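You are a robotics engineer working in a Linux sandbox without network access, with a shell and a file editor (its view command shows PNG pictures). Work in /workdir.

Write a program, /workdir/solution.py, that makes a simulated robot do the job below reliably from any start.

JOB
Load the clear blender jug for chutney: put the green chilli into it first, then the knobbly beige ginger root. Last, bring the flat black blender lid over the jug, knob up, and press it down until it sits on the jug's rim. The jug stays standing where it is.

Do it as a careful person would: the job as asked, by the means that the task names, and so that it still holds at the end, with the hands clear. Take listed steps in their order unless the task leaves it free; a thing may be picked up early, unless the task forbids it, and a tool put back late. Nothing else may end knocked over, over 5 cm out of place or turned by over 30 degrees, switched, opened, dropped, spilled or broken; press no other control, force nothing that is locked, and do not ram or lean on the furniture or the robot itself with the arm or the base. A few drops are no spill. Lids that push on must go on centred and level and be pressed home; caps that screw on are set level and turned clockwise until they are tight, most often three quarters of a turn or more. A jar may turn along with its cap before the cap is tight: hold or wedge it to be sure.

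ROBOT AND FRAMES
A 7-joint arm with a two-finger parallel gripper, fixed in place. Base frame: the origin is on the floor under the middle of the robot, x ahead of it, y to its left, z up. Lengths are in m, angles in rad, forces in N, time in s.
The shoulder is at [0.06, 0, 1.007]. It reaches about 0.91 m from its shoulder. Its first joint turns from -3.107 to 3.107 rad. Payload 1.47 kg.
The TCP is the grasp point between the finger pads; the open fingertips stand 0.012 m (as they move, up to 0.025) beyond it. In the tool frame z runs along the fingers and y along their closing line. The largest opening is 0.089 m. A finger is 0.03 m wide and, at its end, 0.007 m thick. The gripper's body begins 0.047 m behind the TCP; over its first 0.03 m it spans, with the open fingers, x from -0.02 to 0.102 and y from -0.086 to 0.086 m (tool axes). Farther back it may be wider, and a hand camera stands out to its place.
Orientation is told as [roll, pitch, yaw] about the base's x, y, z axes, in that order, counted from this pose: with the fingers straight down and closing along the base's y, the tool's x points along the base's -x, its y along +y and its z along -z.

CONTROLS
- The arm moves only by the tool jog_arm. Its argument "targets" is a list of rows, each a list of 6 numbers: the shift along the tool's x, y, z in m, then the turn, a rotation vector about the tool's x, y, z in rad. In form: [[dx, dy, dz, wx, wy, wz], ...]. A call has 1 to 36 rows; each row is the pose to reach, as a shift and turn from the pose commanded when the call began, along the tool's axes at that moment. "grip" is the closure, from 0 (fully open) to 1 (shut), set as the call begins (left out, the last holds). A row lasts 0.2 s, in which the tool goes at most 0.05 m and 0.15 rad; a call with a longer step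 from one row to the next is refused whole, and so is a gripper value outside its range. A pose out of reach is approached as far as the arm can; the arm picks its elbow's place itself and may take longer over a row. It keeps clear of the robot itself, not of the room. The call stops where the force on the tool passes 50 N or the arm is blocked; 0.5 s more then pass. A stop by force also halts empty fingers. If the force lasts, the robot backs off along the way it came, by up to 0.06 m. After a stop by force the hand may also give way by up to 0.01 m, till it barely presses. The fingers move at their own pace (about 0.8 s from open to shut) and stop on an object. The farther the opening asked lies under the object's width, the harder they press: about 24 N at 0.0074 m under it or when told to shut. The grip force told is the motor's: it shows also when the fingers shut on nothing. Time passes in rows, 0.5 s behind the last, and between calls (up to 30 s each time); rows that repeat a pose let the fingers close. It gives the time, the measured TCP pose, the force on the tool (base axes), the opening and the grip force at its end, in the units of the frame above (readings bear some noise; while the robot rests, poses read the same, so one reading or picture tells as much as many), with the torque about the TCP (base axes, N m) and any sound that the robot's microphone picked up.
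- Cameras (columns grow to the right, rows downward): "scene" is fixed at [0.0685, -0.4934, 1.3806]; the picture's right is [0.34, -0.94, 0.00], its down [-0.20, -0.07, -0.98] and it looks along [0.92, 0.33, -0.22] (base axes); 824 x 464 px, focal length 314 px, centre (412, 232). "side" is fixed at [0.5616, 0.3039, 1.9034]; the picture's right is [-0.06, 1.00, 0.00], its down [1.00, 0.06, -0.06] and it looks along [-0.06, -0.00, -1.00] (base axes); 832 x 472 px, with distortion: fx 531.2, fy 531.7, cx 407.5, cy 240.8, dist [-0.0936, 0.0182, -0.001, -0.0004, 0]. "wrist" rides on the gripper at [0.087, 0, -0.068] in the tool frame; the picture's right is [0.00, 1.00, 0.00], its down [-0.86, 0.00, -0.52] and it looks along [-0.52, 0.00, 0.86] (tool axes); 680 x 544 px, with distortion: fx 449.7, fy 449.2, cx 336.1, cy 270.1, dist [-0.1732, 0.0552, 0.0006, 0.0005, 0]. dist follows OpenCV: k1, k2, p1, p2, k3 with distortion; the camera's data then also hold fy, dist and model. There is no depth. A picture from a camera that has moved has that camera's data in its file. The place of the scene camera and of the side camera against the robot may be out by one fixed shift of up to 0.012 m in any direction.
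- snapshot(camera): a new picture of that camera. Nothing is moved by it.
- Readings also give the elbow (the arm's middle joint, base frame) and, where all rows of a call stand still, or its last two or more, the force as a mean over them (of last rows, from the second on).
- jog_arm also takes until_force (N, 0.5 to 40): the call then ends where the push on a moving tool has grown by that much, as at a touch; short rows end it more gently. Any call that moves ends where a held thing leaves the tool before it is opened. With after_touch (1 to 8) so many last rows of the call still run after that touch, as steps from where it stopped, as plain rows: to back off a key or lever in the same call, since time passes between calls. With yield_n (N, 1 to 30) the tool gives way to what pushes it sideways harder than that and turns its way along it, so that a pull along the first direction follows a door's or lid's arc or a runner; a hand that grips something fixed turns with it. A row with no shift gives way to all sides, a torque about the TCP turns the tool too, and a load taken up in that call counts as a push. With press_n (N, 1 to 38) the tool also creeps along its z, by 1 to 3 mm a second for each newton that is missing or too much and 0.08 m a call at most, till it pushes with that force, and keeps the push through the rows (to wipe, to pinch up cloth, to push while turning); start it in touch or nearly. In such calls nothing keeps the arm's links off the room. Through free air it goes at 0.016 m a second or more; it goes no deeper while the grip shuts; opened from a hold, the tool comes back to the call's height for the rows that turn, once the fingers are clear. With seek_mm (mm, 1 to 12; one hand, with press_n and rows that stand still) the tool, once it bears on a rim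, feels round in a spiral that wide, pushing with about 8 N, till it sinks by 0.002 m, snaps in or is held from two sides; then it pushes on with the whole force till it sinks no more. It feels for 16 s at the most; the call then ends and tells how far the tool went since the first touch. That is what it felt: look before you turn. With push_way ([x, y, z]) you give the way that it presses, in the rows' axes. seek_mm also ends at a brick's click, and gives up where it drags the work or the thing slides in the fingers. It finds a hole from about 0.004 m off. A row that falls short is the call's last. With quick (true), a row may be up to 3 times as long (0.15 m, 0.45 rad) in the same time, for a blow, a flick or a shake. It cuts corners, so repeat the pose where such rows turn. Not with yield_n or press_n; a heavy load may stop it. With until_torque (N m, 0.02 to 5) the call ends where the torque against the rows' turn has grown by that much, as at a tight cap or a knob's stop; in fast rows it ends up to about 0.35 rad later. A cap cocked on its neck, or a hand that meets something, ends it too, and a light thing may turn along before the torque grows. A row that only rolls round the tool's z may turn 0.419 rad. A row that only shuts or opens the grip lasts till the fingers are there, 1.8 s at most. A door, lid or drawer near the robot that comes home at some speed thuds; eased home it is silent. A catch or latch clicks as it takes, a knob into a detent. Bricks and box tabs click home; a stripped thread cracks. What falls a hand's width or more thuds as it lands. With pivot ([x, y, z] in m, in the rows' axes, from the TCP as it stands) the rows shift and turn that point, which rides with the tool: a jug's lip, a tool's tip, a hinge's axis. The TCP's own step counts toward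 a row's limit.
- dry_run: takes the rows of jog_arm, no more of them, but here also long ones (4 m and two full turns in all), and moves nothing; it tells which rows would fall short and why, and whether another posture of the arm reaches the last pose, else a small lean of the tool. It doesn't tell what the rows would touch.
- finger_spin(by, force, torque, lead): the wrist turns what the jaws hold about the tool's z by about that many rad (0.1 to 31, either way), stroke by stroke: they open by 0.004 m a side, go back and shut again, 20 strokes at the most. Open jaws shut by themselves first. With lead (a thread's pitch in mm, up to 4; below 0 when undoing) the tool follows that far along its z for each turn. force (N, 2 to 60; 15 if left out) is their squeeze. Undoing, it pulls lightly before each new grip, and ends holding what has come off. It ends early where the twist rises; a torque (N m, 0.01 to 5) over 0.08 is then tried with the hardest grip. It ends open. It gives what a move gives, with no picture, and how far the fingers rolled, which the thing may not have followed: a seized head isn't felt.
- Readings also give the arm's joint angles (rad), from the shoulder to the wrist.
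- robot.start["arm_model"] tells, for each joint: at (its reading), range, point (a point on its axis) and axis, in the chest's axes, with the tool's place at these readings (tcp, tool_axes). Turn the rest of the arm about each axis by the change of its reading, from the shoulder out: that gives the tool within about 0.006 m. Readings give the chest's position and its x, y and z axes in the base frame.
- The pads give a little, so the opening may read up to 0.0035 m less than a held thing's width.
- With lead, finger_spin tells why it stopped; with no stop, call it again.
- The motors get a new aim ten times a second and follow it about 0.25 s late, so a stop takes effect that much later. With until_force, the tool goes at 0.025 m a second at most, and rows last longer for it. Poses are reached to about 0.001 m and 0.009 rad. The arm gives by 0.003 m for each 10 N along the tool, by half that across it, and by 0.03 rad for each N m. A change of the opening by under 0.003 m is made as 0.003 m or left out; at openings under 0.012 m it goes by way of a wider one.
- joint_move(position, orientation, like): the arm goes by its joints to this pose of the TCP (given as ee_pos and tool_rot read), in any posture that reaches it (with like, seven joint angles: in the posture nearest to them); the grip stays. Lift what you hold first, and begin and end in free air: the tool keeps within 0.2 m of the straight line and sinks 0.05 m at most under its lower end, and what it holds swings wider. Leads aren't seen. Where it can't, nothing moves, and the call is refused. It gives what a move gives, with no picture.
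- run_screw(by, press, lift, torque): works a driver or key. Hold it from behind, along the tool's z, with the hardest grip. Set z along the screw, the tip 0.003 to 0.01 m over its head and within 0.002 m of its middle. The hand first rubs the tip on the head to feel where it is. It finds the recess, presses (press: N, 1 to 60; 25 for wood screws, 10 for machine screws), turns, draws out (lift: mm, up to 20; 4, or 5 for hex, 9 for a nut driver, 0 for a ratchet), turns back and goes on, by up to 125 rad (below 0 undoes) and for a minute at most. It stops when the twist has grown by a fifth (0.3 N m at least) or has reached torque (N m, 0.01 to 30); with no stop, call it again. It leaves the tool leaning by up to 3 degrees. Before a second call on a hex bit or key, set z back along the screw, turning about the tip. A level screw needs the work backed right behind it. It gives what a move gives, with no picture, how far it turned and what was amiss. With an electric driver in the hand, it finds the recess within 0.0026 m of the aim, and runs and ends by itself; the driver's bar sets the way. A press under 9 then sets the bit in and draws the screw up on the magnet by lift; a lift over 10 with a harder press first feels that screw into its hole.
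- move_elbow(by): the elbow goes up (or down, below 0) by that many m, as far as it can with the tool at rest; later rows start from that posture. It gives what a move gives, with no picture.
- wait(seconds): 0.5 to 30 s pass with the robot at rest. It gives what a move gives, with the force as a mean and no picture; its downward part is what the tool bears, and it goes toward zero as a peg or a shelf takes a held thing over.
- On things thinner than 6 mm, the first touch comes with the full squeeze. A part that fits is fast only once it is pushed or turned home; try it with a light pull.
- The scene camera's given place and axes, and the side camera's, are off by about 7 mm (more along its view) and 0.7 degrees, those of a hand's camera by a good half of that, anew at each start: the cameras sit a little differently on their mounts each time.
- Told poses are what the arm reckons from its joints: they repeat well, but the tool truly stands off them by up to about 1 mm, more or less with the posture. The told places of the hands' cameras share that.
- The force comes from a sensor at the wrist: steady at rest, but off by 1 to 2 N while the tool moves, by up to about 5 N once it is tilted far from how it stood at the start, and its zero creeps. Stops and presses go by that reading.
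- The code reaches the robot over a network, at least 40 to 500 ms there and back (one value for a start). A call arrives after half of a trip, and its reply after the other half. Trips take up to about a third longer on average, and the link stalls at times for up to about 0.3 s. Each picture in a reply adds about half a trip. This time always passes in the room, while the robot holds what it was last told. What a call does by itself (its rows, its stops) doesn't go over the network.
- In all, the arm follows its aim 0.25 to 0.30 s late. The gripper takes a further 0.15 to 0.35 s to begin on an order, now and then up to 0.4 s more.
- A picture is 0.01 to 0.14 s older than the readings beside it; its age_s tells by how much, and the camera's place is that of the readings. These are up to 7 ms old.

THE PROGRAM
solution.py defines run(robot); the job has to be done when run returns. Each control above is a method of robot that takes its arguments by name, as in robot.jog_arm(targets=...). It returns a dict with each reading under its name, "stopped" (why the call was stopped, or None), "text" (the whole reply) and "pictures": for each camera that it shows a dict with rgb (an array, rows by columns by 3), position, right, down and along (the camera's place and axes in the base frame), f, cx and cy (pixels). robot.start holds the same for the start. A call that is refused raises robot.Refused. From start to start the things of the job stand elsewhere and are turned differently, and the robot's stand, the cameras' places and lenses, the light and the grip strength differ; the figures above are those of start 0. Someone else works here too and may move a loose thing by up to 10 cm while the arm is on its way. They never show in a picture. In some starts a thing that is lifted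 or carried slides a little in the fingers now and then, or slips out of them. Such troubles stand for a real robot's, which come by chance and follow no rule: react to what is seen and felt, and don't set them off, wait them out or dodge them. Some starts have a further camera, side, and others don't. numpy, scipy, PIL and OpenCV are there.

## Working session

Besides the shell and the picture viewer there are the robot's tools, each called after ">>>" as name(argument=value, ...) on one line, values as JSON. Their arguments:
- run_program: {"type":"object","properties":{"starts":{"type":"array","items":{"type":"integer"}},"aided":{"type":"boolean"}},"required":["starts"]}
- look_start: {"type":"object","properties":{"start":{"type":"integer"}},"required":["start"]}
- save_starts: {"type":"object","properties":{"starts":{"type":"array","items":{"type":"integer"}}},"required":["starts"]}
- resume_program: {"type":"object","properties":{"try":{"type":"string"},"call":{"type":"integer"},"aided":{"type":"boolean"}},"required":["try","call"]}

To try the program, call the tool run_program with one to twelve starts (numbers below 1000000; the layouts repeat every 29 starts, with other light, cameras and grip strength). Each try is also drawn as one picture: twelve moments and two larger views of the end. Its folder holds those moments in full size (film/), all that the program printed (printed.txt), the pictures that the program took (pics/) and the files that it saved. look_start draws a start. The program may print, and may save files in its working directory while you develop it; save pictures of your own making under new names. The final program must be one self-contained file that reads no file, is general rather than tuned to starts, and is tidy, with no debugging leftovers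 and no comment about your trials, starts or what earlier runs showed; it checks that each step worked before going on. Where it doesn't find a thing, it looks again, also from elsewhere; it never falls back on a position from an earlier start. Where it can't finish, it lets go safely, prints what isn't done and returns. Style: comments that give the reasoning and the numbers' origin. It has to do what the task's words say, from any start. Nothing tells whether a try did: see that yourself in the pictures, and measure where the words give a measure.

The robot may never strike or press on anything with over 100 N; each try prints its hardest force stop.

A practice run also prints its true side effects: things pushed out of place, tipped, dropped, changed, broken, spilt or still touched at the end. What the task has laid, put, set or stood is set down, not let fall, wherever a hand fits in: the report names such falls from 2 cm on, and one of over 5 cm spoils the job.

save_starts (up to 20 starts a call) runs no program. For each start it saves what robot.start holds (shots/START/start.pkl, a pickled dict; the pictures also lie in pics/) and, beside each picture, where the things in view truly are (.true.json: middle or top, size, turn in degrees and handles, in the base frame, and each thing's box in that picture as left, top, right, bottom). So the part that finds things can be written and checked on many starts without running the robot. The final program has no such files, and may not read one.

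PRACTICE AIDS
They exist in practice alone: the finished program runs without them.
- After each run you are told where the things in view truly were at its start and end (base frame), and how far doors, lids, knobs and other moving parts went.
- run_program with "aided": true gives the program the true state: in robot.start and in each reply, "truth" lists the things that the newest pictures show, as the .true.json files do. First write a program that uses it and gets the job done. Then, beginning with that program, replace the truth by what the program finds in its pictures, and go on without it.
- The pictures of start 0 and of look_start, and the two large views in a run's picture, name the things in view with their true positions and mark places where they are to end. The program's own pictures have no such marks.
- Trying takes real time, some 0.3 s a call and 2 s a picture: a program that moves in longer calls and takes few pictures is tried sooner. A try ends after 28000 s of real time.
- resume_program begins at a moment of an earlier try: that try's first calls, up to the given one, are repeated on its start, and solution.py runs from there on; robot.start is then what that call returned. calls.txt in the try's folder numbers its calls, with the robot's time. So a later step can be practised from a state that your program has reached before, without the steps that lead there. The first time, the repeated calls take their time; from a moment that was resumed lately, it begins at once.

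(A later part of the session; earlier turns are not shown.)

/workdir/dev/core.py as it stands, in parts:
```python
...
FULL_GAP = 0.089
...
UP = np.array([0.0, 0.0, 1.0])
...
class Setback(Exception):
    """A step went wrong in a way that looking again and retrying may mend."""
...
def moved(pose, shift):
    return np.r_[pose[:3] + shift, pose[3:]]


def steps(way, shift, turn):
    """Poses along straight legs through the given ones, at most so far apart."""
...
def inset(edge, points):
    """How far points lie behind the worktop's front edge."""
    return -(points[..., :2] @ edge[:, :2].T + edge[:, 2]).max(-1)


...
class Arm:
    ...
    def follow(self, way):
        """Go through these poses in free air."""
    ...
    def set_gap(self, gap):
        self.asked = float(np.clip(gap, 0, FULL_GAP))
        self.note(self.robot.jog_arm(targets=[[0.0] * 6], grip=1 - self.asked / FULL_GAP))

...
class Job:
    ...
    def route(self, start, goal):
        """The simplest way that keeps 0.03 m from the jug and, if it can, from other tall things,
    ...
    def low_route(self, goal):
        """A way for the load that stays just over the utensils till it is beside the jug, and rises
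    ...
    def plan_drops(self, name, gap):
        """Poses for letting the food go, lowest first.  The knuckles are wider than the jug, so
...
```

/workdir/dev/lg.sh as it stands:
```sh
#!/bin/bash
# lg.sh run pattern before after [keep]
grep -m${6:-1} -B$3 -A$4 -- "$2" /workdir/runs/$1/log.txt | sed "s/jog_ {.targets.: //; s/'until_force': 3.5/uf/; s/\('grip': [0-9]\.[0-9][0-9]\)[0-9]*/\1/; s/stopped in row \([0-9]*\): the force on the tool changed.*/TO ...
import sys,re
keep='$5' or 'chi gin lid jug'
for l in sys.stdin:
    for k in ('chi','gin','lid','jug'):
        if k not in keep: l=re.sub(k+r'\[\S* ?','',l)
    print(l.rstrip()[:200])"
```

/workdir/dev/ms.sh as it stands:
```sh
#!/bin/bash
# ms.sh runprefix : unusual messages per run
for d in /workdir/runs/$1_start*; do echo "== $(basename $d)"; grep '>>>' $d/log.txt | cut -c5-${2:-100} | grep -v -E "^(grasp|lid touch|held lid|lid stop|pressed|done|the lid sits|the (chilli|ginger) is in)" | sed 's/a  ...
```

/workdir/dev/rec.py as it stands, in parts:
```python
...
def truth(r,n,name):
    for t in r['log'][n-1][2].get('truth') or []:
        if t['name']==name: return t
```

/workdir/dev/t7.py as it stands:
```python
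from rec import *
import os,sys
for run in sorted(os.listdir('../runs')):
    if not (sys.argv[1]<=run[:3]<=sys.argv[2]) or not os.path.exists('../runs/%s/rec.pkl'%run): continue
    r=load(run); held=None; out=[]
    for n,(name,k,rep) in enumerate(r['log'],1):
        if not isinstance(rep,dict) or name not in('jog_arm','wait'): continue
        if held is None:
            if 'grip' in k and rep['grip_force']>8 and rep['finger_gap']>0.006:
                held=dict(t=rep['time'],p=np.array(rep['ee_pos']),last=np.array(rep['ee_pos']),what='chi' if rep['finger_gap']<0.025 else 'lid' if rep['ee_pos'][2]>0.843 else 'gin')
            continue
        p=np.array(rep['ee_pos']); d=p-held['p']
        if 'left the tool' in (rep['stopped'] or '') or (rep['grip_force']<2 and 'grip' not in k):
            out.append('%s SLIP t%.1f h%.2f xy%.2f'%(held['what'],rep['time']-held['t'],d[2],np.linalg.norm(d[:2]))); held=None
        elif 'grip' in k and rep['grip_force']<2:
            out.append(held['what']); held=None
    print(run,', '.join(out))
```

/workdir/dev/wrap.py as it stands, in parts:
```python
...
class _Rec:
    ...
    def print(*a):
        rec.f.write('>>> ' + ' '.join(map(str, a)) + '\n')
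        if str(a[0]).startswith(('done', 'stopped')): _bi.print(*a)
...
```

>>> run_program(starts=[1,2,4,5,6,8], aided=true)

```text
start 1: the program ran to its end; ended at 175 s after 94 calls; force stops 0; side effects: none; picture: runs/024_start1/film.png
truly, at the start (base frame, m): chilli middle [0.471, 0.412, 0.81], turned 110.0 degrees; blender jug middle [0.626, 0.308, 0.903], turned -45.0 degrees; ginger root middle [0.209, 0.479, 0.814], turned -54.0 degrees; blender lid middle [0.74, 0.07, 0.819], turned 136.0 degrees
truly, at the end (base frame, m): chilli middle [0.626, 0.319, 0.853], turned 46.0 degrees; blender jug middle [0.626, 0.308, 0.903], turned -45.0 degrees; ginger root middle [0.603, 0.34, 0.85], turned -154.0 degrees; blender lid middle [0.608, 0.326, 1.012], turned 161.0 degrees; tongs middle [0.806, 0.276, 0.815], turned -42.0 degrees; oil spoon middle [0.788, 0.364, 0.807], turned 127.0 degrees; right burner knob middle [0.645, 0.54, 0.881], turned to 0.0 degrees (shut 0.0, open 170.0)
truly, parts that move: right burner knob turns from 0 (shut) to 170 (open) degrees: 0 at the start, 0 to 0 on the way, 0 at the end; middle burner knob turns from 0 (shut) to 170 (open) degrees: 0 at the start, 0 to 0 on the way, 0 at the end; left pot cupboard door turns from 0 (shut) to 108 (open) degrees: 0 at the start, 0 to 0 on the way, 0 at the end; left burner knob turns from 0 (shut) to 170 (open) degrees: 0 at the start, 0 to 0 on the way, 0 at the end; top right drawers drawer slides from 0 (shut) to 475 (open) mm: 0 at the start, 0 to 0 on the way, 0 at the end; second right drawers drawer slides from 0 (shut) to 475 (open) mm: 0 at the start, 0 to 0 on the way, 0 at the end; right pot cupboard door turns from 0 (shut) to 108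 (open) degrees: 0 at the start, 0 to 0 on the way, 0 at the end
done: the chilli and the ginger are in the jug and its lid is on

start 2: the program ran to its end; ended at 156 s after 90 calls; force stops 0; side effects: none; picture: runs/024_start2/film.png
truly, at the start (base frame, m): chilli middle [0.565, 0.204, 0.81], turned -151.0 degrees; blender jug middle [0.563, 0.395, 0.903], turned -47.0 degrees; ginger root middle [0.3, 0.508, 0.814], turned -71.0 degrees; blender lid middle [0.713, 0.141, 0.819], turned -160.0 degrees
truly, at the end (base frame, m): chilli middle [0.565, 0.379, 0.864], turned -171.0 degrees; blender jug middle [0.563, 0.395, 0.903], turned -47.0 degrees; ginger root middle [0.549, 0.413, 0.847], turned -145.0 degrees; blender lid middle [0.545, 0.414, 1.012], turned -126.0 degrees; tongs middle [0.806, 0.346, 0.815], turned -42.0 degrees; right burner knob middle [0.645, 0.611, 0.881], turned to 0.0 degrees (shut 0.0, open 170.0)
truly, parts that move: right burner knob turns from 0 (shut) to 170 (open) degrees: 0 at the start, 0 to 0 on the way, 0 at the end; right pot cupboard door turns from 0 (shut) to 108 (open) degrees: 0 at the start, 0 to 0 on the way, 0 at the end; middle burner knob turns from 0 (shut) to 170 (open) degrees: 0 at the start, 0 to 0 on the way, 0 at the end; left pot cupboard door turns from 0 (shut) to 108 (open) degrees: 0 at the start, 0 to 0 on the way, 0 at the end; left burner knob turns from 0 (shut) to 170 (open) degrees: 0 at the start, 0 to 0 on the way, 0 at the end; top right drawers drawer slides from 0 (shut) to 475 (open) mm: 0 at the start, 0 to 0 on the way, 0 at the end; second right drawers drawer slides from 0 (shut) to 475 (open) mm: 0 at the start, 0 to 0 on the way, 0 at the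 end
done: the chilli and the ginger are in the jug and its lid is on

start 4: the program ran to its end; ended at 169 s after 91 calls; force stops 0; side effects: none; picture: runs/024_start4/film.png
truly, at the start (base frame, m): chilli middle [0.416, 0.2, 0.81], turned 146.0 degrees; blender jug middle [0.555, 0.308, 0.903], turned -45.0 degrees; ginger root middle [0.29, 0.393, 0.814], turned 119.0 degrees; blender lid middle [0.679, 0.021, 0.819], turned 111.0 degrees
truly, at the end (base frame, m): chilli middle [0.551, 0.315, 0.851], turned -163.0 degrees; blender jug middle [0.555, 0.308, 0.903], turned -45.0 degrees; ginger root middle [0.528, 0.333, 0.85], turned 29.0 degrees; blender lid middle [0.536, 0.325, 1.012], turned 144.0 degrees; tongs middle [0.735, 0.276, 0.815], turned -42.0 degrees; oil spoon middle [0.718, 0.364, 0.807], turned 127.0 degrees; right burner knob middle [0.574, 0.54, 0.881], turned to 0.0 degrees (shut 0.0, open 170.0)
truly, parts that move: right burner knob turns from 0 (shut) to 170 (open) degrees: 0 at the start, 0 to 0 on the way, 0 at the end; middle burner knob turns from 0 (shut) to 170 (open) degrees: 0 at the start, 0 to 0 on the way, 0 at the end; right pot cupboard door turns from 0 (shut) to 108 (open) degrees: 0 at the start, 0 to 0 on the way, 0 at the end; left pot cupboard door turns from 0 (shut) to 108 (open) degrees: 0 at the start, 0 to 0 on the way, 0 at the end; top right drawers drawer slides from 0 (shut) to 475 (open) mm: 0 at the start, 0 to 0 on the way, 0 at the end; second right drawers drawer slides from 0 (shut) to 475 (open) mm: 0 at the start, 0 to 0 on the way, 0 at the end; kitchen scale tare button slides from 0 (shut) to 2 (open) mm: -0 at the start, -0 to -0 on the way, -0 at the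 end
done: the chilli and the ginger are in the jug and its lid is on

start 5: the program ran to its end; ended at 187 s after 106 calls; force stops 0; side effects: none; picture: runs/024_start5/film.png
truly, at the start (base frame, m): chilli middle [0.409, 0.226, 0.81], turned -8.0 degrees; blender jug middle [0.403, 0.462, 0.903], turned 134.0 degrees; ginger root middle [0.271, 0.354, 0.814], turned -85.0 degrees; blender lid middle [0.648, 0.023, 0.819], turned 92.0 degrees
truly, at the end (base frame, m): chilli middle [0.436, 0.446, 0.852], turned 66.0 degrees; blender jug middle [0.403, 0.462, 0.903], turned 134.0 degrees; ginger root middle [0.408, 0.456, 0.851], turned -126.0 degrees; blender lid middle [0.422, 0.446, 1.012], turned 140.0 degrees; right burner knob middle [0.539, 0.575, 0.881], turned to 0.0 degrees (shut 0.0, open 170.0); tongs middle [0.7, 0.311, 0.815], turned -42.0 degrees; oil spoon middle [0.682, 0.4, 0.807], turned 127.0 degrees
truly, parts that move: right burner knob turns from 0 (shut) to 170 (open) degrees: 0 at the start, 0 to 0 on the way, 0 at the end; middle burner knob turns from 0 (shut) to 170 (open) degrees: 0 at the start, 0 to 0 on the way, 0 at the end; right pot cupboard door turns from 0 (shut) to 108 (open) degrees: 0 at the start, 0 to 0 on the way, 0 at the end; left pot cupboard door turns from 0 (shut) to 108 (open) degrees: 0 at the start, 0 to 0 on the way, 0 at the end; top right drawers drawer slides from 0 (shut) to 475 (open) mm: 0 at the start, 0 to 0 on the way, 0 at the end; second right drawers drawer slides from 0 (shut) to 475 (open) mm: 0 at the start, 0 to 0 on the way, 0 at the end
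done: the chilli and the ginger are in the jug and its lid is on

start 6: the program ran to its end; ended at 166 s after 91 calls; force stops 0; side effects: none; picture: runs/024_start6/film.png
truly, at the start (base frame, m): chilli middle [0.423, 0.19, 0.81], turned 143.0 degrees; blender jug middle [0.577, 0.267, 0.903], turned -48.0 degrees; ginger root middle [0.454, 0.424, 0.814], turned -83.0 degrees; blender lid middle [0.652, 0.03, 0.819], turned 158.0 degrees
truly, at the end (base frame, m): chilli middle [0.575, 0.271, 0.853], turned -164.0 degrees; blender jug middle [0.577, 0.267, 0.903], turned -48.0 degrees; ginger root middle [0.555, 0.296, 0.85], turned -143.0 degrees; blender lid middle [0.56, 0.285, 1.012], turned -175.0 degrees; tongs middle [0.735, 0.276, 0.815], turned -42.0 degrees
truly, parts that move: right burner knob turns from 0 (shut) to 170 (open) degrees: 0 at the start, 0 to 0 on the way, 0 at the end; middle burner knob turns from 0 (shut) to 170 (open) degrees: 0 at the start, 0 to 0 on the way, 0 at the end; right pot cupboard door turns from 0 (shut) to 108 (open) degrees: 0 at the start, 0 to 0 on the way, 0 at the end; left pot cupboard door turns from 0 (shut) to 108 (open) degrees: 0 at the start, 0 to 0 on the way, 0 at the end; top right drawers drawer slides from 0 (shut) to 475 (open) mm: 0 at the start, 0 to 0 on the way, 0 at the end; second right drawers drawer slides from 0 (shut) to 475 (open) mm: 0 at the start, 0 to 0 on the way, 0 at the end
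done: the chilli and the ginger are in the jug and its lid is on

start 8: the program ran to its end; ended at 179 s after 96 calls; force stops 0; side effects: none; picture: runs/024_start8/film.png
truly, at the start (base frame, m): chilli middle [0.395, 0.397, 0.81], turned -61.0 degrees; blender jug middle [0.59, 0.343, 0.903], turned -45.0 degrees; ginger root middle [0.276, 0.489, 0.814], turned -70.0 degrees; blender lid middle [0.718, 0.038, 0.819], turned 124.0 degrees
truly, at the end (base frame, m): chilli middle [0.584, 0.361, 0.851], turned -147.0 degrees; blender jug middle [0.59, 0.343, 0.903], turned -45.0 degrees; ginger root middle [0.568, 0.376, 0.85], turned -156.0 degrees; blender lid middle [0.572, 0.361, 1.012], turned 156.0 degrees; tongs middle [0.771, 0.311, 0.815], turned -42.0 degrees; oil spoon middle [0.753, 0.4, 0.807], turned 127.0 degrees; right burner knob middle [0.61, 0.575, 0.881], turned to 0.0 degrees (shut 0.0, open 170.0)
truly, parts that move: right burner knob turns from 0 (shut) to 170 (open) degrees: 0 at the start, 0 to 0 on the way, 0 at the end; middle burner knob turns from 0 (shut) to 170 (open) degrees: 0 at the start, 0 to 0 on the way, 0 at the end; left pot cupboard door turns from 0 (shut) to 108 (open) degrees: 0 at the start, 0 to 0 on the way, 0 at the end; left burner knob turns from 0 (shut) to 170 (open) degrees: 0 at the start, 0 to 0 on the way, 0 at the end; top right drawers drawer slides from 0 (shut) to 475 (open) mm: 0 at the start, 0 to 0 on the way, 0 at the end; second right drawers drawer slides from 0 (shut) to 475 (open) mm: 0 at the start, 0 to 0 on the way, 0 at the end; right pot cupboard door turns from 0 (shut) to 108 (open) degrees: 0 at the start, 0 to 0 on the way, 0 at the end
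done: the chilli and the ginger are in the jug and its lid is on
```

```bash
cd /workdir && bash dev/ms.sh 024 120; cd dev; python3 t7.py 024 024; grep -h -E "pressed|lid stop" ../runs/024*/log.txt
```

```text
== 024_start1
lid match [7.40723545e-01 6.94925663e-02 7.77156117e-16] 0.7088514620607549
lid on jug [0.0007 0.0007 0.0003] [ 0.014 -0.004  1.   ] 0.74
== 024_start2
lid match [7.12813591e-01 1.40550172e-01 6.66133815e-16] 0.7090397043661637
lid on jug [ 0.0006  0.001  -0.0001] [-0.015 -0.039  0.999] 0.72
== 024_start4
lid match [6.77746533e-01 1.96047031e-02 8.88178420e-16] 0.6795571879907087
lid on jug [-0.0004  0.0003  0.0007] [ 0.02  -0.014  1.   ] 0.73
== 024_start5
row 2: the held thing left the tool
lid match [0.64744217 0.02210293 0.        ] 0.7220221920446915
lid on jug [ 0.0027  0.0027 -0.0003] [-0.011 -0.038  0.999] 0.7
== 024_start6
lid match [6.53117178e-01 3.10112533e-02 3.33066907e-16] 0.7115597887472672
lid on jug [0.0003 0.001  0.0011] [ 0.013 -0.01   1.   ] 0.73
== 024_start8
lid match [7.18574579e-01 3.80646237e-02 1.77635684e-15] 0.7401117140596563
lid on jug [0.0005 0.0006 0.0006] [ 0.015 -0.003  1.   ] 0.76
024_start1 chi, gin, lid
024_start2 chi, gin, lid
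024_start4 chi, gin, lid
024_start5 chi SLIP t1.1 h0.03 xy0.00, chi, gin, lid
024_start6 chi, gin, lid
024_start8 chi, gin, lid
>>> lid stop True [0.00048275 0.00011983 0.00233899]
>>> pressed [4.82747007e-04 1.98270272e-05 2.33899444e-03] [-3.2, -1.9, 14.0]
>>> lid stop True [-0.00022214  0.00035194  0.00109614]
>>> pressed [-0.00012214  0.00025194  0.00059614] [-2.4, -2.0, 14.3]
>>> lid stop True [-0.00018095  0.00012672  0.00212506]
>>> pressed [1.90471433e-05 1.26720131e-04 2.02506194e-03] [-3.4, -2.2, 14.2]
>>> lid stop True [ 0.00039768  0.00058254 -0.00080592]
>>> pressed [ 0.00039768  0.00048254 -0.00080592] [-0.7, -1.6, 14.1]
>>> lid stop True [0.00017317 0.00026206 0.00182804]
>>> pressed [0.00027317 0.00026206 0.00172804] [-3.3, -2.2, 13.8]
>>> lid stop True [1.25505705e-05 1.31261687e-04 1.58093440e-03]
>>> pressed [1.25505705e-05 1.31261687e-04 1.48093440e-03] [-1.9, -2.1, 13.8]
```

View /workdir/runs/024_start4/film.png

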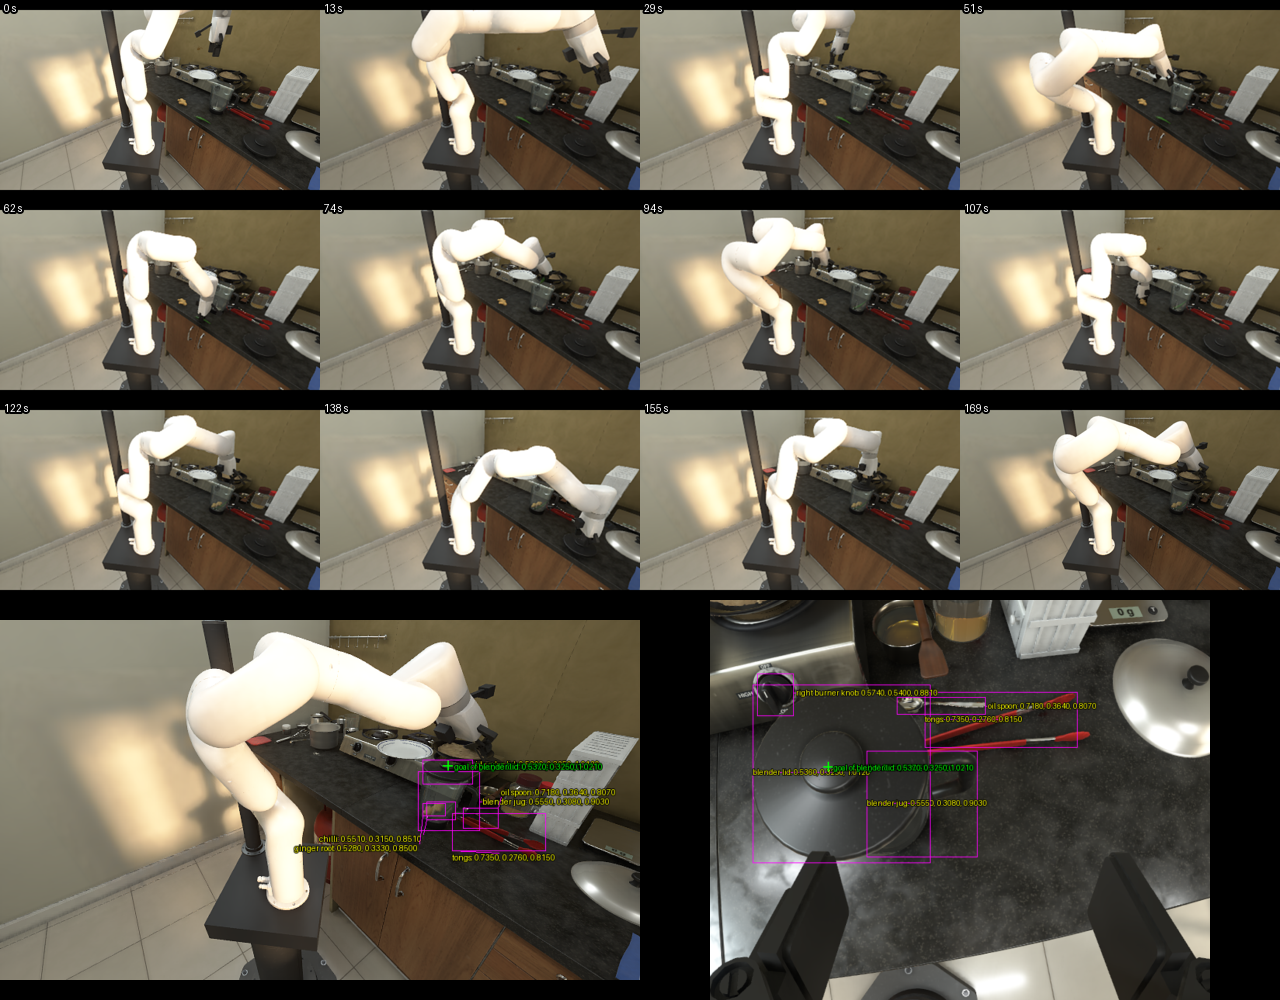

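```bash
cd /workdir && cat > dev/hook_food.py <<'E'

# ---- dev hook: let the foods fall at chosen places on their way
_drop = Job.drop_food
_cnt = {}
def _drop_food(self, name):
    arm = self.arm
    _cnt[name] = _cnt.get(name, 0) + 1
    rng = np.random.default_rng(int(1e6 * abs(self.top)) + _cnt[name] + 10 * len(name))
    if _cnt[name] > 4:
        return _drop(self, name)
    gap = min(arm.gap + 0.016, FULL_GAP)
    pose, hover = self.plan_drops(name, gap)[0]
    goal = moved(pose, UP * (hover - pose[2]))
    way = self.low_route(goal) or self.route(arm.pose, goal)
    poses = steps([arm.pose, *way], 0.01, 0.04)
    ok = np.flatnonzero((np.linalg.norm(poses[:, :2] - self.jug[:2], axis=1) > 0.07) & (poses[:, 2] > self.top + 0.15))
    k = ok[int(rng.uniform(0.3, 1) * len(ok))]
    arm.follow([*poses[2:k:3], poses[k]])
    arm.set_gap(FULL_GAP)
    print("DROP", name, np.round(arm.pose[:3] - self.jug, 3), round(np.linalg.norm((arm.pose[:3] - self.jug)[:2]), 3), "inset", round(inset(self.edge, arm.pose), 2))
    raise Setback("test drop")
Job.drop_food = _drop_food
_plan = Job.plan_grasps
def _plan_grasps(self, food, tried, cramped):
    t = self.robot.truth.get('chilli' if food.name == 'chilli' else 'ginger root')
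    print("PLAN", np.round(food.middle, 3), t and (t['centre'], t['tilt']), round(np.linalg.norm((food.middle - self.jug)[:2]), 3))
    return _plan(self, food, tried, cramped)
Job.plan_grasps = _plan_grasps
Job.close_jug = lambda self: None
E
cat dev/core.py dev/hook_food.py dev/wrap.py > solution.py
```

```text
(no output)
```

>>> run_program(starts=[14,16,21,25], aided=true)

```text
start 14: the program ran to its end; ended at 615 s after 335 calls; force stops 0; side effects: none; picture: runs/025_start14/film.png
truly, at the start (base frame, m): chilli middle [0.544, 0.245, 0.81], turned -13.0 degrees; blender jug middle [0.467, 0.476, 0.903], turned 144.0 degrees; ginger root middle [0.169, 0.521, 0.814], turned -45.0 degrees; blender lid middle [0.67, 0.074, 0.819], turned 41.0 degrees
truly, at the end (base frame, m): chilli middle [0.492, 0.47, 0.853], turned 60.0 degrees; blender jug middle [0.467, 0.476, 0.903], turned 144.0 degrees; ginger root middle [0.418, 0.524, 0.811], turned -170.0 degrees; blender lid middle [0.67, 0.074, 0.819], turned 41.0 degrees; lid middle [0.873, 0.501, 0.94], turned -27.0 degrees; tongs middle [0.735, 0.347, 0.815], turned -42.0 degrees; spice rack middle [1.005, 0.45, 0.951], turned -45.0 degrees; wooden spatula middle [0.799, 0.525, 0.869], turned -133.0 degrees; oil jar middle [0.873, 0.501, 0.874], turned -27.0 degrees; lid middle [0.954, 0.512, 0.913], turned -45.0 degrees; oil spoon middle [0.718, 0.435, 0.807], turned 127.0 degrees; steel oil bowl middle [0.78, 0.546, 0.831], turned -45.0 degrees; salt jar middle [0.954, 0.512, 0.86], turned -45.0 degrees; iron turner middle [0.754, 0.67, 0.968], turned -100.0 degrees; spice rack drawer middle [0.994, 0.46, 0.824], slid to 0.0 (shut 0.0, open 0.07); steel pan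 lid middle [0.976, 0.128, 0.832], turned -45.0 degrees
truly, parts that move: right burner knob turns from 0 (shut) to 170 (open) degrees: 0 at the start, 0 to 0 on the way, 0 at the end; right pot cupboard door turns from 0 (shut) to 108 (open) degrees: 0 at the start, 0 to 0 on the way, 0 at the end; spice rack drawer slides from 0 (shut) to 70 (open) mm: 0 at the start, 0 to 0 on the way, 0 at the end; left burner knob turns from 0 (shut) to 170 (open) degrees: 0 at the start, 0 to 0 on the way, 0 at the end; left pot cupboard door turns from 0 (shut) to 108 (open) degrees: 0 at the start, 0 to 0 on the way, 0 at the end; middle burner knob turns from 0 (shut) to 170 (open) degrees: 0 at the start, 0 to 0 on the way, 0 at the end
stopped, because the ginger doesn't show whole from above; not done: put the ginger into the jug, press the lid onto the jug

start 16: the program crashed; ended at 455 s after 260 calls; force stops 0; side effects: ginger is still touched; picture: runs/025_start16/film.png
truly, at the start (base frame, m): chilli middle [0.424, 0.215, 0.81], turned 0.0 degrees; blender jug middle [0.555, 0.308, 0.903], turned -45.0 degrees; ginger root middle [0.241, 0.448, 0.814], turned -35.0 degrees; blender lid middle [0.673, 0.092, 0.819], turned -60.0 degrees
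truly, at the end (base frame, m): chilli middle [0.53, 0.319, 0.851], turned 43.0 degrees; blender jug middle [0.555, 0.308, 0.903], turned -45.0 degrees; ginger root middle [0.477, 0.435, 0.871], turned -75.0 degrees; blender lid middle [0.673, 0.092, 0.819], turned -60.0 degrees; right burner knob middle [0.575, 0.54, 0.881], turned to 0.0 degrees (shut 0.0, open 170.0); oil spoon middle [0.718, 0.364, 0.807], turned 127.0 degrees; middle burner knob middle [0.411, 0.704, 0.881], turned to 0.0 degrees (shut 0.0, open 170.0); tongs middle [0.735, 0.276, 0.815], turned -42.0 degrees; dinner plate middle [0.475, 0.727, 0.922], turned -45.0 degrees; steel oil bowl middle [0.781, 0.475, 0.831], turned -45.0 degrees; wooden spatula middle [0.8, 0.454, 0.869], turned -133.0 degrees; drip tray middle [0.708, 0.675, 0.905], turned -25.0 degrees; burner head middle [0.708, 0.675, 0.913], turned -45.0 degrees; low pan support middle [0.708, 0.675, 0.925], turned 0.0 degrees; iron turner middle [0.754, 0.599, 0.968], turned -100.0 degrees; iron dosa pan middle [0.713, 0.672, 0.954], turned -56.0 degrees
truly, parts that move: right burner knob turns from 0 (shut) to 170 (open) degrees: 0 at the start, 0 to 0 on the way, 0 at the end; middle burner knob turns from 0 (shut) to 170 (open) degrees: 0 at the start, 0 to 0 on the way, 0 at the end; right pot cupboard door turns from 0 (shut) to 108 (open) degrees: 0 at the start, 0 to 0 on the way, 0 at the end; left pot cupboard door turns from 0 (shut) to 108 (open) degrees: 0 at the start, 0 to 0 on the way, 0 at the end; left burner knob turns from 0 (shut) to 170 (open) degrees: 0 at the start, 0 to 0 on the way, 0 at the end
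Traceback (most recent call last):
  File "solution.py", line 1533, in run
    try: _run(rec)
         ~~~~^^^^^
  File "solution.py", line 1464, in run
    job.put_in(name)
    ~~~~~~~~~~^^^^^^
  File "solution.py", line 1224, in put_in
    self.drop_food(name)
    ~~~~~~~~~~~~~~^^^^^^
  File "solution.py", line 1485, in _drop_food
    poses = steps([arm.pose, *way], 0.01, 0.04)
                  ^^^^^^^^^^^^^^^^
TypeError: Value after * must be an iterable, not NoneType

start 21: the program crashed; ended at 454 s after 257 calls; force stops 0; side effects: ginger is still touched; picture: runs/025_start21/film.png
truly, at the start (base frame, m): chilli middle [0.418, 0.294, 0.81], turned -86.0 degrees; blender jug middle [0.424, 0.475, 0.903], turned 134.0 degrees; ginger root middle [0.238, 0.467, 0.814], turned -18.0 degrees; blender lid middle [0.679, 0.102, 0.819], turned -86.0 degrees
truly, at the end (base frame, m): chilli middle [0.428, 0.462, 0.854], turned -147.0 degrees; blender jug middle [0.424, 0.475, 0.903], turned 134.0 degrees; ginger root middle [0.375, 0.604, 0.856], turned 160.0 degrees; blender lid middle [0.679, 0.102, 0.819], turned -86.0 degrees; middle burner knob middle [0.446, 0.739, 0.881], turned to 0.0 degrees (shut 0.0, open 170.0); dinner plate middle [0.51, 0.762, 0.922], turned -45.0 degrees; right burner knob middle [0.61, 0.575, 0.881], turned to 0.0 degrees (shut 0.0, open 170.0); left burner knob middle [0.286, 0.899, 0.881], turned to 0.0 degrees (shut 0.0, open 170.0); drip tray middle [0.743, 0.711, 0.905], turned -25.0 degrees; low pan support middle [0.743, 0.711, 0.925], turned 0.0 degrees; ragi dosa middle [0.747, 0.712, 0.946], its own corners [[0.661, 0.755, 0.946], [0.688, 0.636, 0.946], [0.822, 0.653, 0.946],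 [0.813, 0.781, 0.946]], 100% lying open; iron dosa pan middle [0.748, 0.707, 0.954], turned -56.0 degrees; square trivet middle [0.622, 0.921, 0.945], turned -48.0 degrees; drip tray middle [0.633, 0.926, 0.905], turned -25.0 degrees; burner head middle [0.633, 0.926, 0.913], turned -45.0 degrees; tall pan support middle [0.633, 0.926, 0.927], turned -2.0 degrees
truly, parts that move: right burner knob turns from 0 (shut) to 170 (open) degrees: 0 at the start, 0 to 0 on the way, 0 at the end; middle burner knob turns from 0 (shut) to 170 (open) degrees: 0 at the start, 0 to 0 on the way, 0 at the end; left pot cupboard door turns from 0 (shut) to 108 (open) degrees: 0 at the start, 0 to 0 on the way, 0 at the end; right pot cupboard door turns from 0 (shut) to 108 (open) degrees: 0 at the start, 0 to 0 on the way, 0 at the end; left burner knob turns from 0 (shut) to 170 (open) degrees: 0 at the start, 0 to 0 on the way, 0 at the end
Traceback (most recent call last):
  File "solution.py", line 1533, in run
    try: _run(rec)
         ~~~~^^^^^
  File "solution.py", line 1464, in run
    job.put_in(name)
    ~~~~~~~~~~^^^^^^
  File "solution.py", line 1224, in put_in
    self.drop_food(name)
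    ~~~~~~~~~~~~~~^^^^^^
  File "solution.py", line 1485, in _drop_food
    poses = steps([arm.pose, *way], 0.01, 0.04)
                  ^^^^^^^^^^^^^^^^
TypeError: Value after * must be an iterable, not NoneType

start 25: the program crashed; ended at 195 s after 103 calls; force stops 0; side effects: chilli is still touched; picture: runs/025_start25/film.png
truly, at the start (base frame, m): chilli middle [0.369, 0.252, 0.81], turned 157.0 degrees; blender jug middle [0.495, 0.324, 0.903], turned -50.0 degrees; ginger root middle [0.208, 0.434, 0.814], turned 11.0 degrees; blender lid middle [0.657, 0.038, 0.819], turned 74.0 degrees
truly, at the end (base frame, m): chilli middle [0.602, 0.295, 0.858], turned 14.0 degrees; blender jug middle [0.495, 0.324, 0.903], turned -50.0 degrees; ginger root middle [0.208, 0.434, 0.814], turned 11.0 degrees; blender lid middle [0.657, 0.038, 0.819], turned 74.0 degrees; tongs middle [0.735, 0.276, 0.815], turned -42.0 degrees; oil spoon middle [0.718, 0.364, 0.807], turned 127.0 degrees; wooden spatula middle [0.799, 0.454, 0.869], turned -133.0 degrees; steel oil bowl middle [0.78, 0.476, 0.831], turned -45.0 degrees; right burner knob middle [0.574, 0.54, 0.881], turned to 0.0 degrees (shut 0.0, open 170.0); oil jar middle [0.873, 0.431, 0.874], turned -27.0 degrees; lid middle [0.873, 0.431, 0.94], turned -27.0 degrees; cinnamon jar middle [0.94, 0.311, 0.923], turned -135.0 degrees; lid middle [0.94, 0.311, 0.957], turned -135.0 degrees; iron turner middle [0.754, 0.6, 0.968], turned -100.0 degrees; paprika jar middle [0.944, 0.315, 1.045], turned -135.0 degrees; lid middle [0.954, 0.442, 0.913], turned -45.0 degrees
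truly, parts that move: right burner knob turns from 0 (shut) to 170 (open) degrees: 0 at the start, 0 to 0 on the way, 0 at the end; middle burner knob turns from 0 (shut) to 170 (open) degrees: 0 at the start, 0 to 0 on the way, 0 at the end; left pot cupboard door turns from 0 (shut) to 108 (open) degrees: 0 at the start, 0 to 0 on the way, 0 at the end; right pot cupboard door turns from 0 (shut) to 108 (open) degrees: 0 at the start, 0 to 0 on the way, 0 at the end; spice rack drawer slides from 0 (shut) to 70 (open) mm: 0 at the start, 0 to 0 on the way, 0 at the end
Traceback (most recent call last):
  File "solution.py", line 1533, in run
    try: _run(rec)
         ~~~~^^^^^
  File "solution.py", line 1464, in run
    job.put_in(name)
    ~~~~~~~~~~^^^^^^
  File "solution.py", line 1224, in put_in
    self.drop_food(name)
    ~~~~~~~~~~~~~~^^^^^^
  File "solution.py", line 1485, in _drop_food
    poses = steps([arm.pose, *way], 0.01, 0.04)
                  ^^^^^^^^^^^^^^^^
TypeError: Value after * must be an iterable, not NoneType
```

```bash
cd /workdir && bash dev/ms.sh 025 110 40 | grep -v "test drop"
```

```text
== 025_start14
PLAN [0.545 0.246 0.808] ([0.544, 0.245, 0.81], 0) 0.225
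DROP chilli [ 0.117 -0.149  0.264] 0.189 inset 0.2
PLAN [0.585 0.348 0.808] ([0.584, 0.346, 0.809], 136) 0.152
DROP chilli [ 0.062 -0.138  0.277] 0.152 inset 0.17
PLAN [0.549 0.335 0.808] ([0.548, 0.335, 0.809], 136) 0.143
DROP chilli [ 0.051 -0.096  0.28 ] 0.109 inset 0.19
PLAN [0.557 0.393 0.808] ([0.557, 0.393, 0.809], 161) 0.1
DROP chilli [ 0.056 -0.102  0.283] 0.116 inset 0.19
PLAN [0.554 0.265 0.808] ([0.552, 0.264, 0.807], 60) 0.209
PLAN [0.169 0.518 0.813] ([0.169, 0.521, 0.814], 0) 0.321
the ginger isn't where it was
PLAN [0.221 0.501 0.813] ([0.22, 0.504, 0.814], 0) 0.267
DROP ginger [-0.179  0.064  0.256] 0.19 inset 0.15
PLAN [0.246 0.594 0.813] ([0.249, 0.597, 0.811], 171) 0.273
DROP ginger [-0.192  0.105  0.265] 0.219 inset 0.16
PLAN [0.26  0.591 0.813] ([0.262, 0.595, 0.811], 171) 0.259
DROP ginger [-0.134  0.073  0.261] 0.152 inset 0.18
PLAN [0.338 0.594 0.813] ([0.343, 0.596, 0.811], 171) 0.198
DROP ginger [-0.12   0.09   0.264] 0.15 inset 0.21
PLAN [0.414 0.525 0.813] ([0.42, 0.522, 0.811], 171) 0.095
row 3: the held thing left the tool
looking for the ginger
PLAN [0.4   0.52  0.813] ([0.414, 0.518, 0.811], 171) 0.103
no pose for the hand is both clear and within reach
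looking for the ginger
looking for the ginger
looking for the ginger
looking for the ginger
looking for the ginger
stopped, because the ginger doesn't show whole from above; not done: put the ginger into the jug, press th
== 025_start16
PLAN [0.426 0.215 0.808] ([0.424, 0.215, 0.81], 0) 0.156
DROP chilli [-0.002 -0.12   0.276] 0.12 inset 0.13
PLAN [0.553 0.224 0.808] ([0.55, 0.225, 0.807], 82) 0.102
the fingers didn't close on the chilli
PLAN [0.554 0.224 0.808] ([0.55, 0.225, 0.807], 82) 0.102
DROP chilli [ 0.002 -0.085  0.281] 0.085 inset 0.16
PLAN [0.509 0.197 0.808] ([0.51, 0.199, 0.809], 136) 0.132
DROP chilli [-0.039 -0.147  0.279] 0.152 inset 0.09
PLAN [0.533 0.203 0.808] ([0.532, 0.203, 0.809], 161) 0.123
row 3: the held thing left the tool
PLAN [0.523 0.203 0.808] ([0.523, 0.199, 0.807], 82) 0.123
DROP chilli [-0.009 -0.103  0.278] 0.103 inset 0.14
PLAN [0.555 0.237 0.808] ([0.557, 0.238, 0.807], 60) 0.089
looking for the ginger
PLAN [0.244 0.444 0.813] ([0.241, 0.448, 0.814], 0) 0.316
DROP ginger [-0.117  0.078  0.262] 0.141 inset 0.19
PLAN [0.375 0.386 0.813] ([0.379, 0.389, 0.814], 0) 0.173
DROP ginger [-0.08   0.047  0.26 ] 0.093 inset 0.19
PLAN [0.497 0.386 0.813] ([0.495, 0.402, 0.829], 76) 0.073
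the fingers didn't come down on both sides of the ginger
PLAN [0.499 0.386 0.813] ([0.495, 0.402, 0.829], 76) 0.073
== 025_start21
PLAN [0.418 0.292 0.808] ([0.418, 0.294, 0.81], 0) 0.167
DROP chilli [ 0.046 -0.067  0.279] 0.081 inset 0.17
PLAN [0.563 0.413 0.808] ([0.566, 0.412, 0.807], 60) 0.13
DROP chilli [ 0.047 -0.083  0.281] 0.095 inset 0.16
PLAN [0.601 0.349 0.808] ([0.603, 0.351, 0.807], 82) 0.193
DROP chilli [ 0.103 -0.085  0.277] 0.133 inset 0.2
PLAN [0.546 0.375 0.808] ([0.542, 0.381, 0.807], 82) 0.133
DROP chilli [ 0.061 -0.079  0.281] 0.1 inset 0.18
PLAN [0.573 0.432 0.808] ([0.569, 0.431, 0.807], 82) 0.135
row 18: the held thing left the tool
PLAN [0.242 0.466 0.814] ([0.238, 0.467, 0.814], 0) 0.199
DROP ginger [-0.083  0.003  0.261] 0.083 inset 0.14
PLAN [0.308 0.451 0.814] ([0.311, 0.447, 0.814], 0) 0.133
DROP ginger [-0.072  0.045  0.262] 0.085 inset 0.17
PLAN [0.345 0.468 0.814] ([0.348, 0.471, 0.814], 0) 0.096
DROP ginger [-0.075  0.074  0.272] 0.105 inset 0.19
PLAN [0.4   0.581 0.814] ([0.404, 0.58, 0.811], 171) 0.13
row 3: the held thing left the tool
PLAN [0.389 0.594 0.814] ([0.393, 0.593, 0.811], 171) 0.146
== 025_start25
PLAN [0.369 0.252 0.808] ([0.369, 0.252, 0.81], 0) 0.143
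DROP chilli [ 0.037 -0.097  0.277] 0.104 inset 0.14
PLAN [0.471 0.268 0.808] ([0.471, 0.268, 0.809], 136) 0.075
DROP chilli [ 0.135 -0.076  0.287] 0.155 inset 0.23
PLAN [0.615 0.199 0.808] ([0.616, 0.199, 0.809], 136) 0.198
DROP chilli [ 0.105 -0.079  0.278] 0.131 inset 0.2
PLAN [0.594 0.289 0.808] ([0.596, 0.291, 0.809], 161) 0.127
```

```bash
cd /workdir && bash dev/lg.sh 025_start14 "PLAN \[0.414" 0 16 "gin" | cut -c1-170; bash dev/lg.sh 025_start14 "no pose" 5 8 "gin" | cut -c1-170; for s in 16 21 25; do grep -E "grasp" runs/025_start$s/log.txt | tail -2; grep -B4 Traceback runs/025_start$s/log.txt | cut -c1-170; done
```

```text
>>> PLAN [0.414 0.525 0.813] ([0.42, 0.522, 0.811], 171) 0.095
210 dry_ {'targets': 14} every row is in reach
>>> grasp [ 0.365  0.519  0.829  0.    -0.6    3.273] 0.0692 0.0492 0.0
211 1,'grip': 0.22} 418.3 [0.3444,0.5136,1.0991] [0.0,0.484,-2.08] F[0.0,0.4,0.0] gap 0.0697 q[1.0,0.0,0.0,1.8,-0.0,0.8,0.0]
212 33} 425.7 [0.3366,0.5143,0.8702] [0.002,-0.599,0.131] F[0.2,0.5,-0.1] gap 0.0697 q[1.2,0.4,0.0,2.0,-0.9,0.7,-1.4]
213 snap   gin[0.42,0.522,0.811]/-173.0/171
214 17,uf} 430.0 [0.3657,0.5192,0.8293] [0.003,-0.597,0.129] F[-0.1,-0.1,-0.2] gap 0.0697 q[1.2,0.5,-0.0,1.9,-0.9,0.6,-1.4]
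215 snap   gin[0.42,0.522,0.811]/-173.0/171
216 1,'grip': 1.0} 432.4 [0.3655,0.519,0.8298] [0.002,-0.602,0.129] F[0.2,0.0,0.0] gap 0.0452 q[1.2,0.5,-0.0,1.9,-1.0,0.6,-1.4]
217 3} 433.7 [0.3374,0.5155,0.8697] [-0.005,-0.6,0.138] F[0.1,-0.1,-0.3] gap 0.0029 q[1.2,0.4,0.0,2.0,-0.9,0.7,-1.4] stopped in row 3: the held thing left the tool; the c
>>> a move was stopped: stopped in row 3: the held thing left the tool; the commanded pose is now the measured one
218 wait {'seconds': 1.0} 435.3 [0.3374,0.5155,0.8697] [-0.005,-0.6,0.138] F[0.0,0.2,-0.4] gap 0.0 q[1.2,0.4,0.0,2.0,-0.9,0.7,-1.4]
219 1,'grip': 0.0} 437.2 [0.3374,0.5155,0.8696] [-0.005,-0.599,0.138] F[0.1,0.2,0.0] gap 0.0889 q[1.2,0.4,0.0,2.0,-0.9,0.7,-1.4]
220 33} 444.5 [0.3154,0.4754,1.0997] [0.0,0.485,-2.063] F[0.1,0.1,0.3] gap 0.0889 q[1.0,-0.2,0.1,2.0,0.0,0.8,-0.0]
221 snap   gin[0.414,0.518,0.811]/-178.0/171
>>> looking for the ginger
222 2} 445.9 [0.3155,0.4754,1.0999] [0.0,0.485,-2.061] F[0.2,0.4,0.4] gap 0.0889 q[1.0,-0.2,0.1,2.0,0.0,0.8,-0.0]
240 snap   gin[0.414,0.518,0.811]/-178.0/171
241 17,uf} 481.2 [0.3673,0.5171,0.8291] [-0.004,-0.6,0.136] F[0.0,-0.3,0.0] gap 0.072 q[1.4,0.5,-0.2,1.9,-0.8,0.6,-1.4]
242 snap   gin[0.414,0.518,0.811]/-178.0/171
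243 1,'grip': 1.0} 483.3 [0.3673,0.5179,0.8299] [0.004,-0.604,0.133] F[-1.2,0.1,2.5] gap 0.0476 q[1.4,0.5,-0.2,1.9,-0.8,0.5,-1.4]
244 3} 485.3 [0.3407,0.5136,0.8691] [-0.002,-0.595,0.128] F[0.2,-0.2,-0.9] gap 0.046 q[1.4,0.4,-0.2,2.0,-0.8,0.7,-1.5]
>>> no pose for the hand is both clear and within reach
245 wait {'seconds': 1.0} 487.0 [0.3406,0.5136,0.8692] [-0.002,-0.595,0.128] F[0.5,-0.1,-0.5] gap 0.046 q[1.4,0.4,-0.2,2.0,-0.8,0.7,-1.5]
246 2} 488.7 [0.3667,0.5181,0.8895] [-0.002,-0.606,0.138] F[0.2,0.1,-0.8] gap 0.0452 q[1.4,0.4,-0.2,1.9,-0.7,0.7,-1.6]
247 22,uf} 493.7 [0.3672,0.5181,0.8331] [0.01,-0.602,0.129] F[0.1,0.3,0.6] gap 0.0447 q[1.4,0.5,-0.3,2.0,-0.8,0.5,-1.4] TOUCH r22
248 1,'grip': 0.19} 495.1 [0.3672,0.5181,0.8331] [0.01,-0.602,0.129] F[0.2,0.0,0.2] gap 0.072 q[1.4,0.5,-0.3,2.0,-0.8,0.5,-1.4]
249 3} 496.4 [0.3389,0.5135,0.8708] [0.01,-0.602,0.129] F[0.4,-0.2,0.0] gap 0.072 q[1.4,0.4,-0.2,2.0,-0.8,0.6,-1.4]
250 1,'grip': 0.0} 497.7 [0.3397,0.5137,0.8708] [0.007,-0.611,0.133] F[0.4,0.1,0.2] gap 0.0889 q[1.4,0.4,-0.2,2.0,-0.8,0.6,-1.4]
251 33} 504.9 [0.3181,0.4739,1.0997] [-0.004,0.482,-2.072] F[-0.2,0.2,0.0] gap 0.0889 q[1.3,-0.2,-0.2,2.0,-0.0,0.8,0.0]
252 snap   gin[0.418,0.524,0.811]/-170.0/171
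>>> grasp [ 0.482  0.428  0.825  0.    -0.3    2.369] 0.084 0.064 0.0
>>> grasp [ 0.491  0.403  0.831  0.1   -0.6    1.813] 0.0778 0.0578 0.0
257 jog_ {'targets': 17,'until_force': 3.5} 451.5 [0.4908,0.4034,0.8305] [0.107,-0.599,-1.328] F[-0.8,0.0,0.2] gap 0.0775 q[0.9,0.8,0.0,1.3,-0.5,1.4,-0.7]   
258 snap   chi[0.53,0.319,0.851]/43.0/145 jug[0.555,0.308,0.903]/-45.0/0 gin[0.495,0.402,0.829]/-110.0/76 lid[0.673,0.092,0.819]/-60.0/0
259 jog_ {'targets': 1,'grip': 1.0} 453.6 [0.4907,0.4037,0.8306] [0.107,-0.599,-1.328] F[-0.3,0.1,0.1] gap 0.0271 q[0.9,0.8,0.0,1.3,-0.5,1.4,-0.7]   
260 jog_ {'targets': 3} 454.9 [0.479,0.4287,0.8718] [0.098,-0.599,-1.328] F[-0.5,-0.2,-0.7] gap 0.0271 q[1.0,0.8,0.0,1.2,-0.5,1.5,-0.7]   
Traceback (most recent call last):
>>> grasp [ 0.369  0.6    0.829  0.     0.3   -0.59 ] 0.0681 0.0481 0.0
>>> grasp [ 0.379  0.601  0.826  0.    -0.45   2.648] 0.0879 0.0679 0.0
254 jog_ {'targets': 17,'until_force': 3.5} 450.9 [0.3796,0.6,0.8256] [0.0,-0.457,-0.494] F[0.1,0.5,-2.2] gap 0.0888 q[1.2,1.0,0.1,1.0,-0.6,1.3,-1.2]   
255 snap   chi[0.428,0.462,0.854]/-147.0/126 jug[0.424,0.475,0.903]/134.0/0 gin[0.393,0.593,0.811]/160.0/171 lid[0.679,0.102,0.819]/-86.0/0
256 jog_ {'targets': 1,'grip': 1.0} 453.1 [0.3792,0.6003,0.8258] [0.0,-0.457,-0.494] F[0.1,0.7,-2.0] gap 0.0661 q[1.2,1.0,0.1,1.0,-0.6,1.3,-1.2]   
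257 jog_ {'targets': 3} 454.4 [0.3607,0.6113,0.8706] [0.003,-0.445,-0.495] F[0.0,0.8,-2.8] gap 0.0661 q[1.2,0.9,0.1,0.9,-0.5,1.4,-1.2]   
Traceback (most recent call last):
>>> grasp [0.614 0.199 0.827 0.    0.    1.5  ] 0.0395 0.0195 0.0
>>> grasp [ 0.62   0.298  0.829  0.    -0.15   0.35 ] 0.0406 0.0206 0.0
100 jog_ {'targets': 1,'grip': 0.8023117088258658} 191.0 [0.62,0.2976,0.8292] [-0.002,-0.148,-2.794] F[0.4,0.3,-0.2] gap 0.0176 q[0.5,0.8,0.0,1.2,0.0,1.3,0.1]   
101 jog_ {'targets': 1,'grip': 0.8371431695000231} 192.5 [0.62,0.2976,0.8293] [-0.003,-0.148,-2.794] F[0.4,0.4,0.0] gap 0.0157 q[0.5,0.8,0.0,1.2,0.0,1.3,0.1]   
102 jog_ {'targets': 1,'grip': 0.8719746301741804} 193.9 [0.62,0.2977,0.8294] [-0.003,-0.148,-2.794] F[0.3,0.2,0.0] gap 0.0151 q[0.5,0.8,0.0,1.2,0.0,1.3,0.1]   
103 jog_ {'targets': 3} 195.3 [0.6266,0.3011,0.8783] [0.007,-0.152,-2.787] F[0.2,0.1,-0.5] gap 0.0151 q[0.5,0.8,0.0,1.0,-0.0,1.4,0.1]   
Traceback (most recent call last):
```

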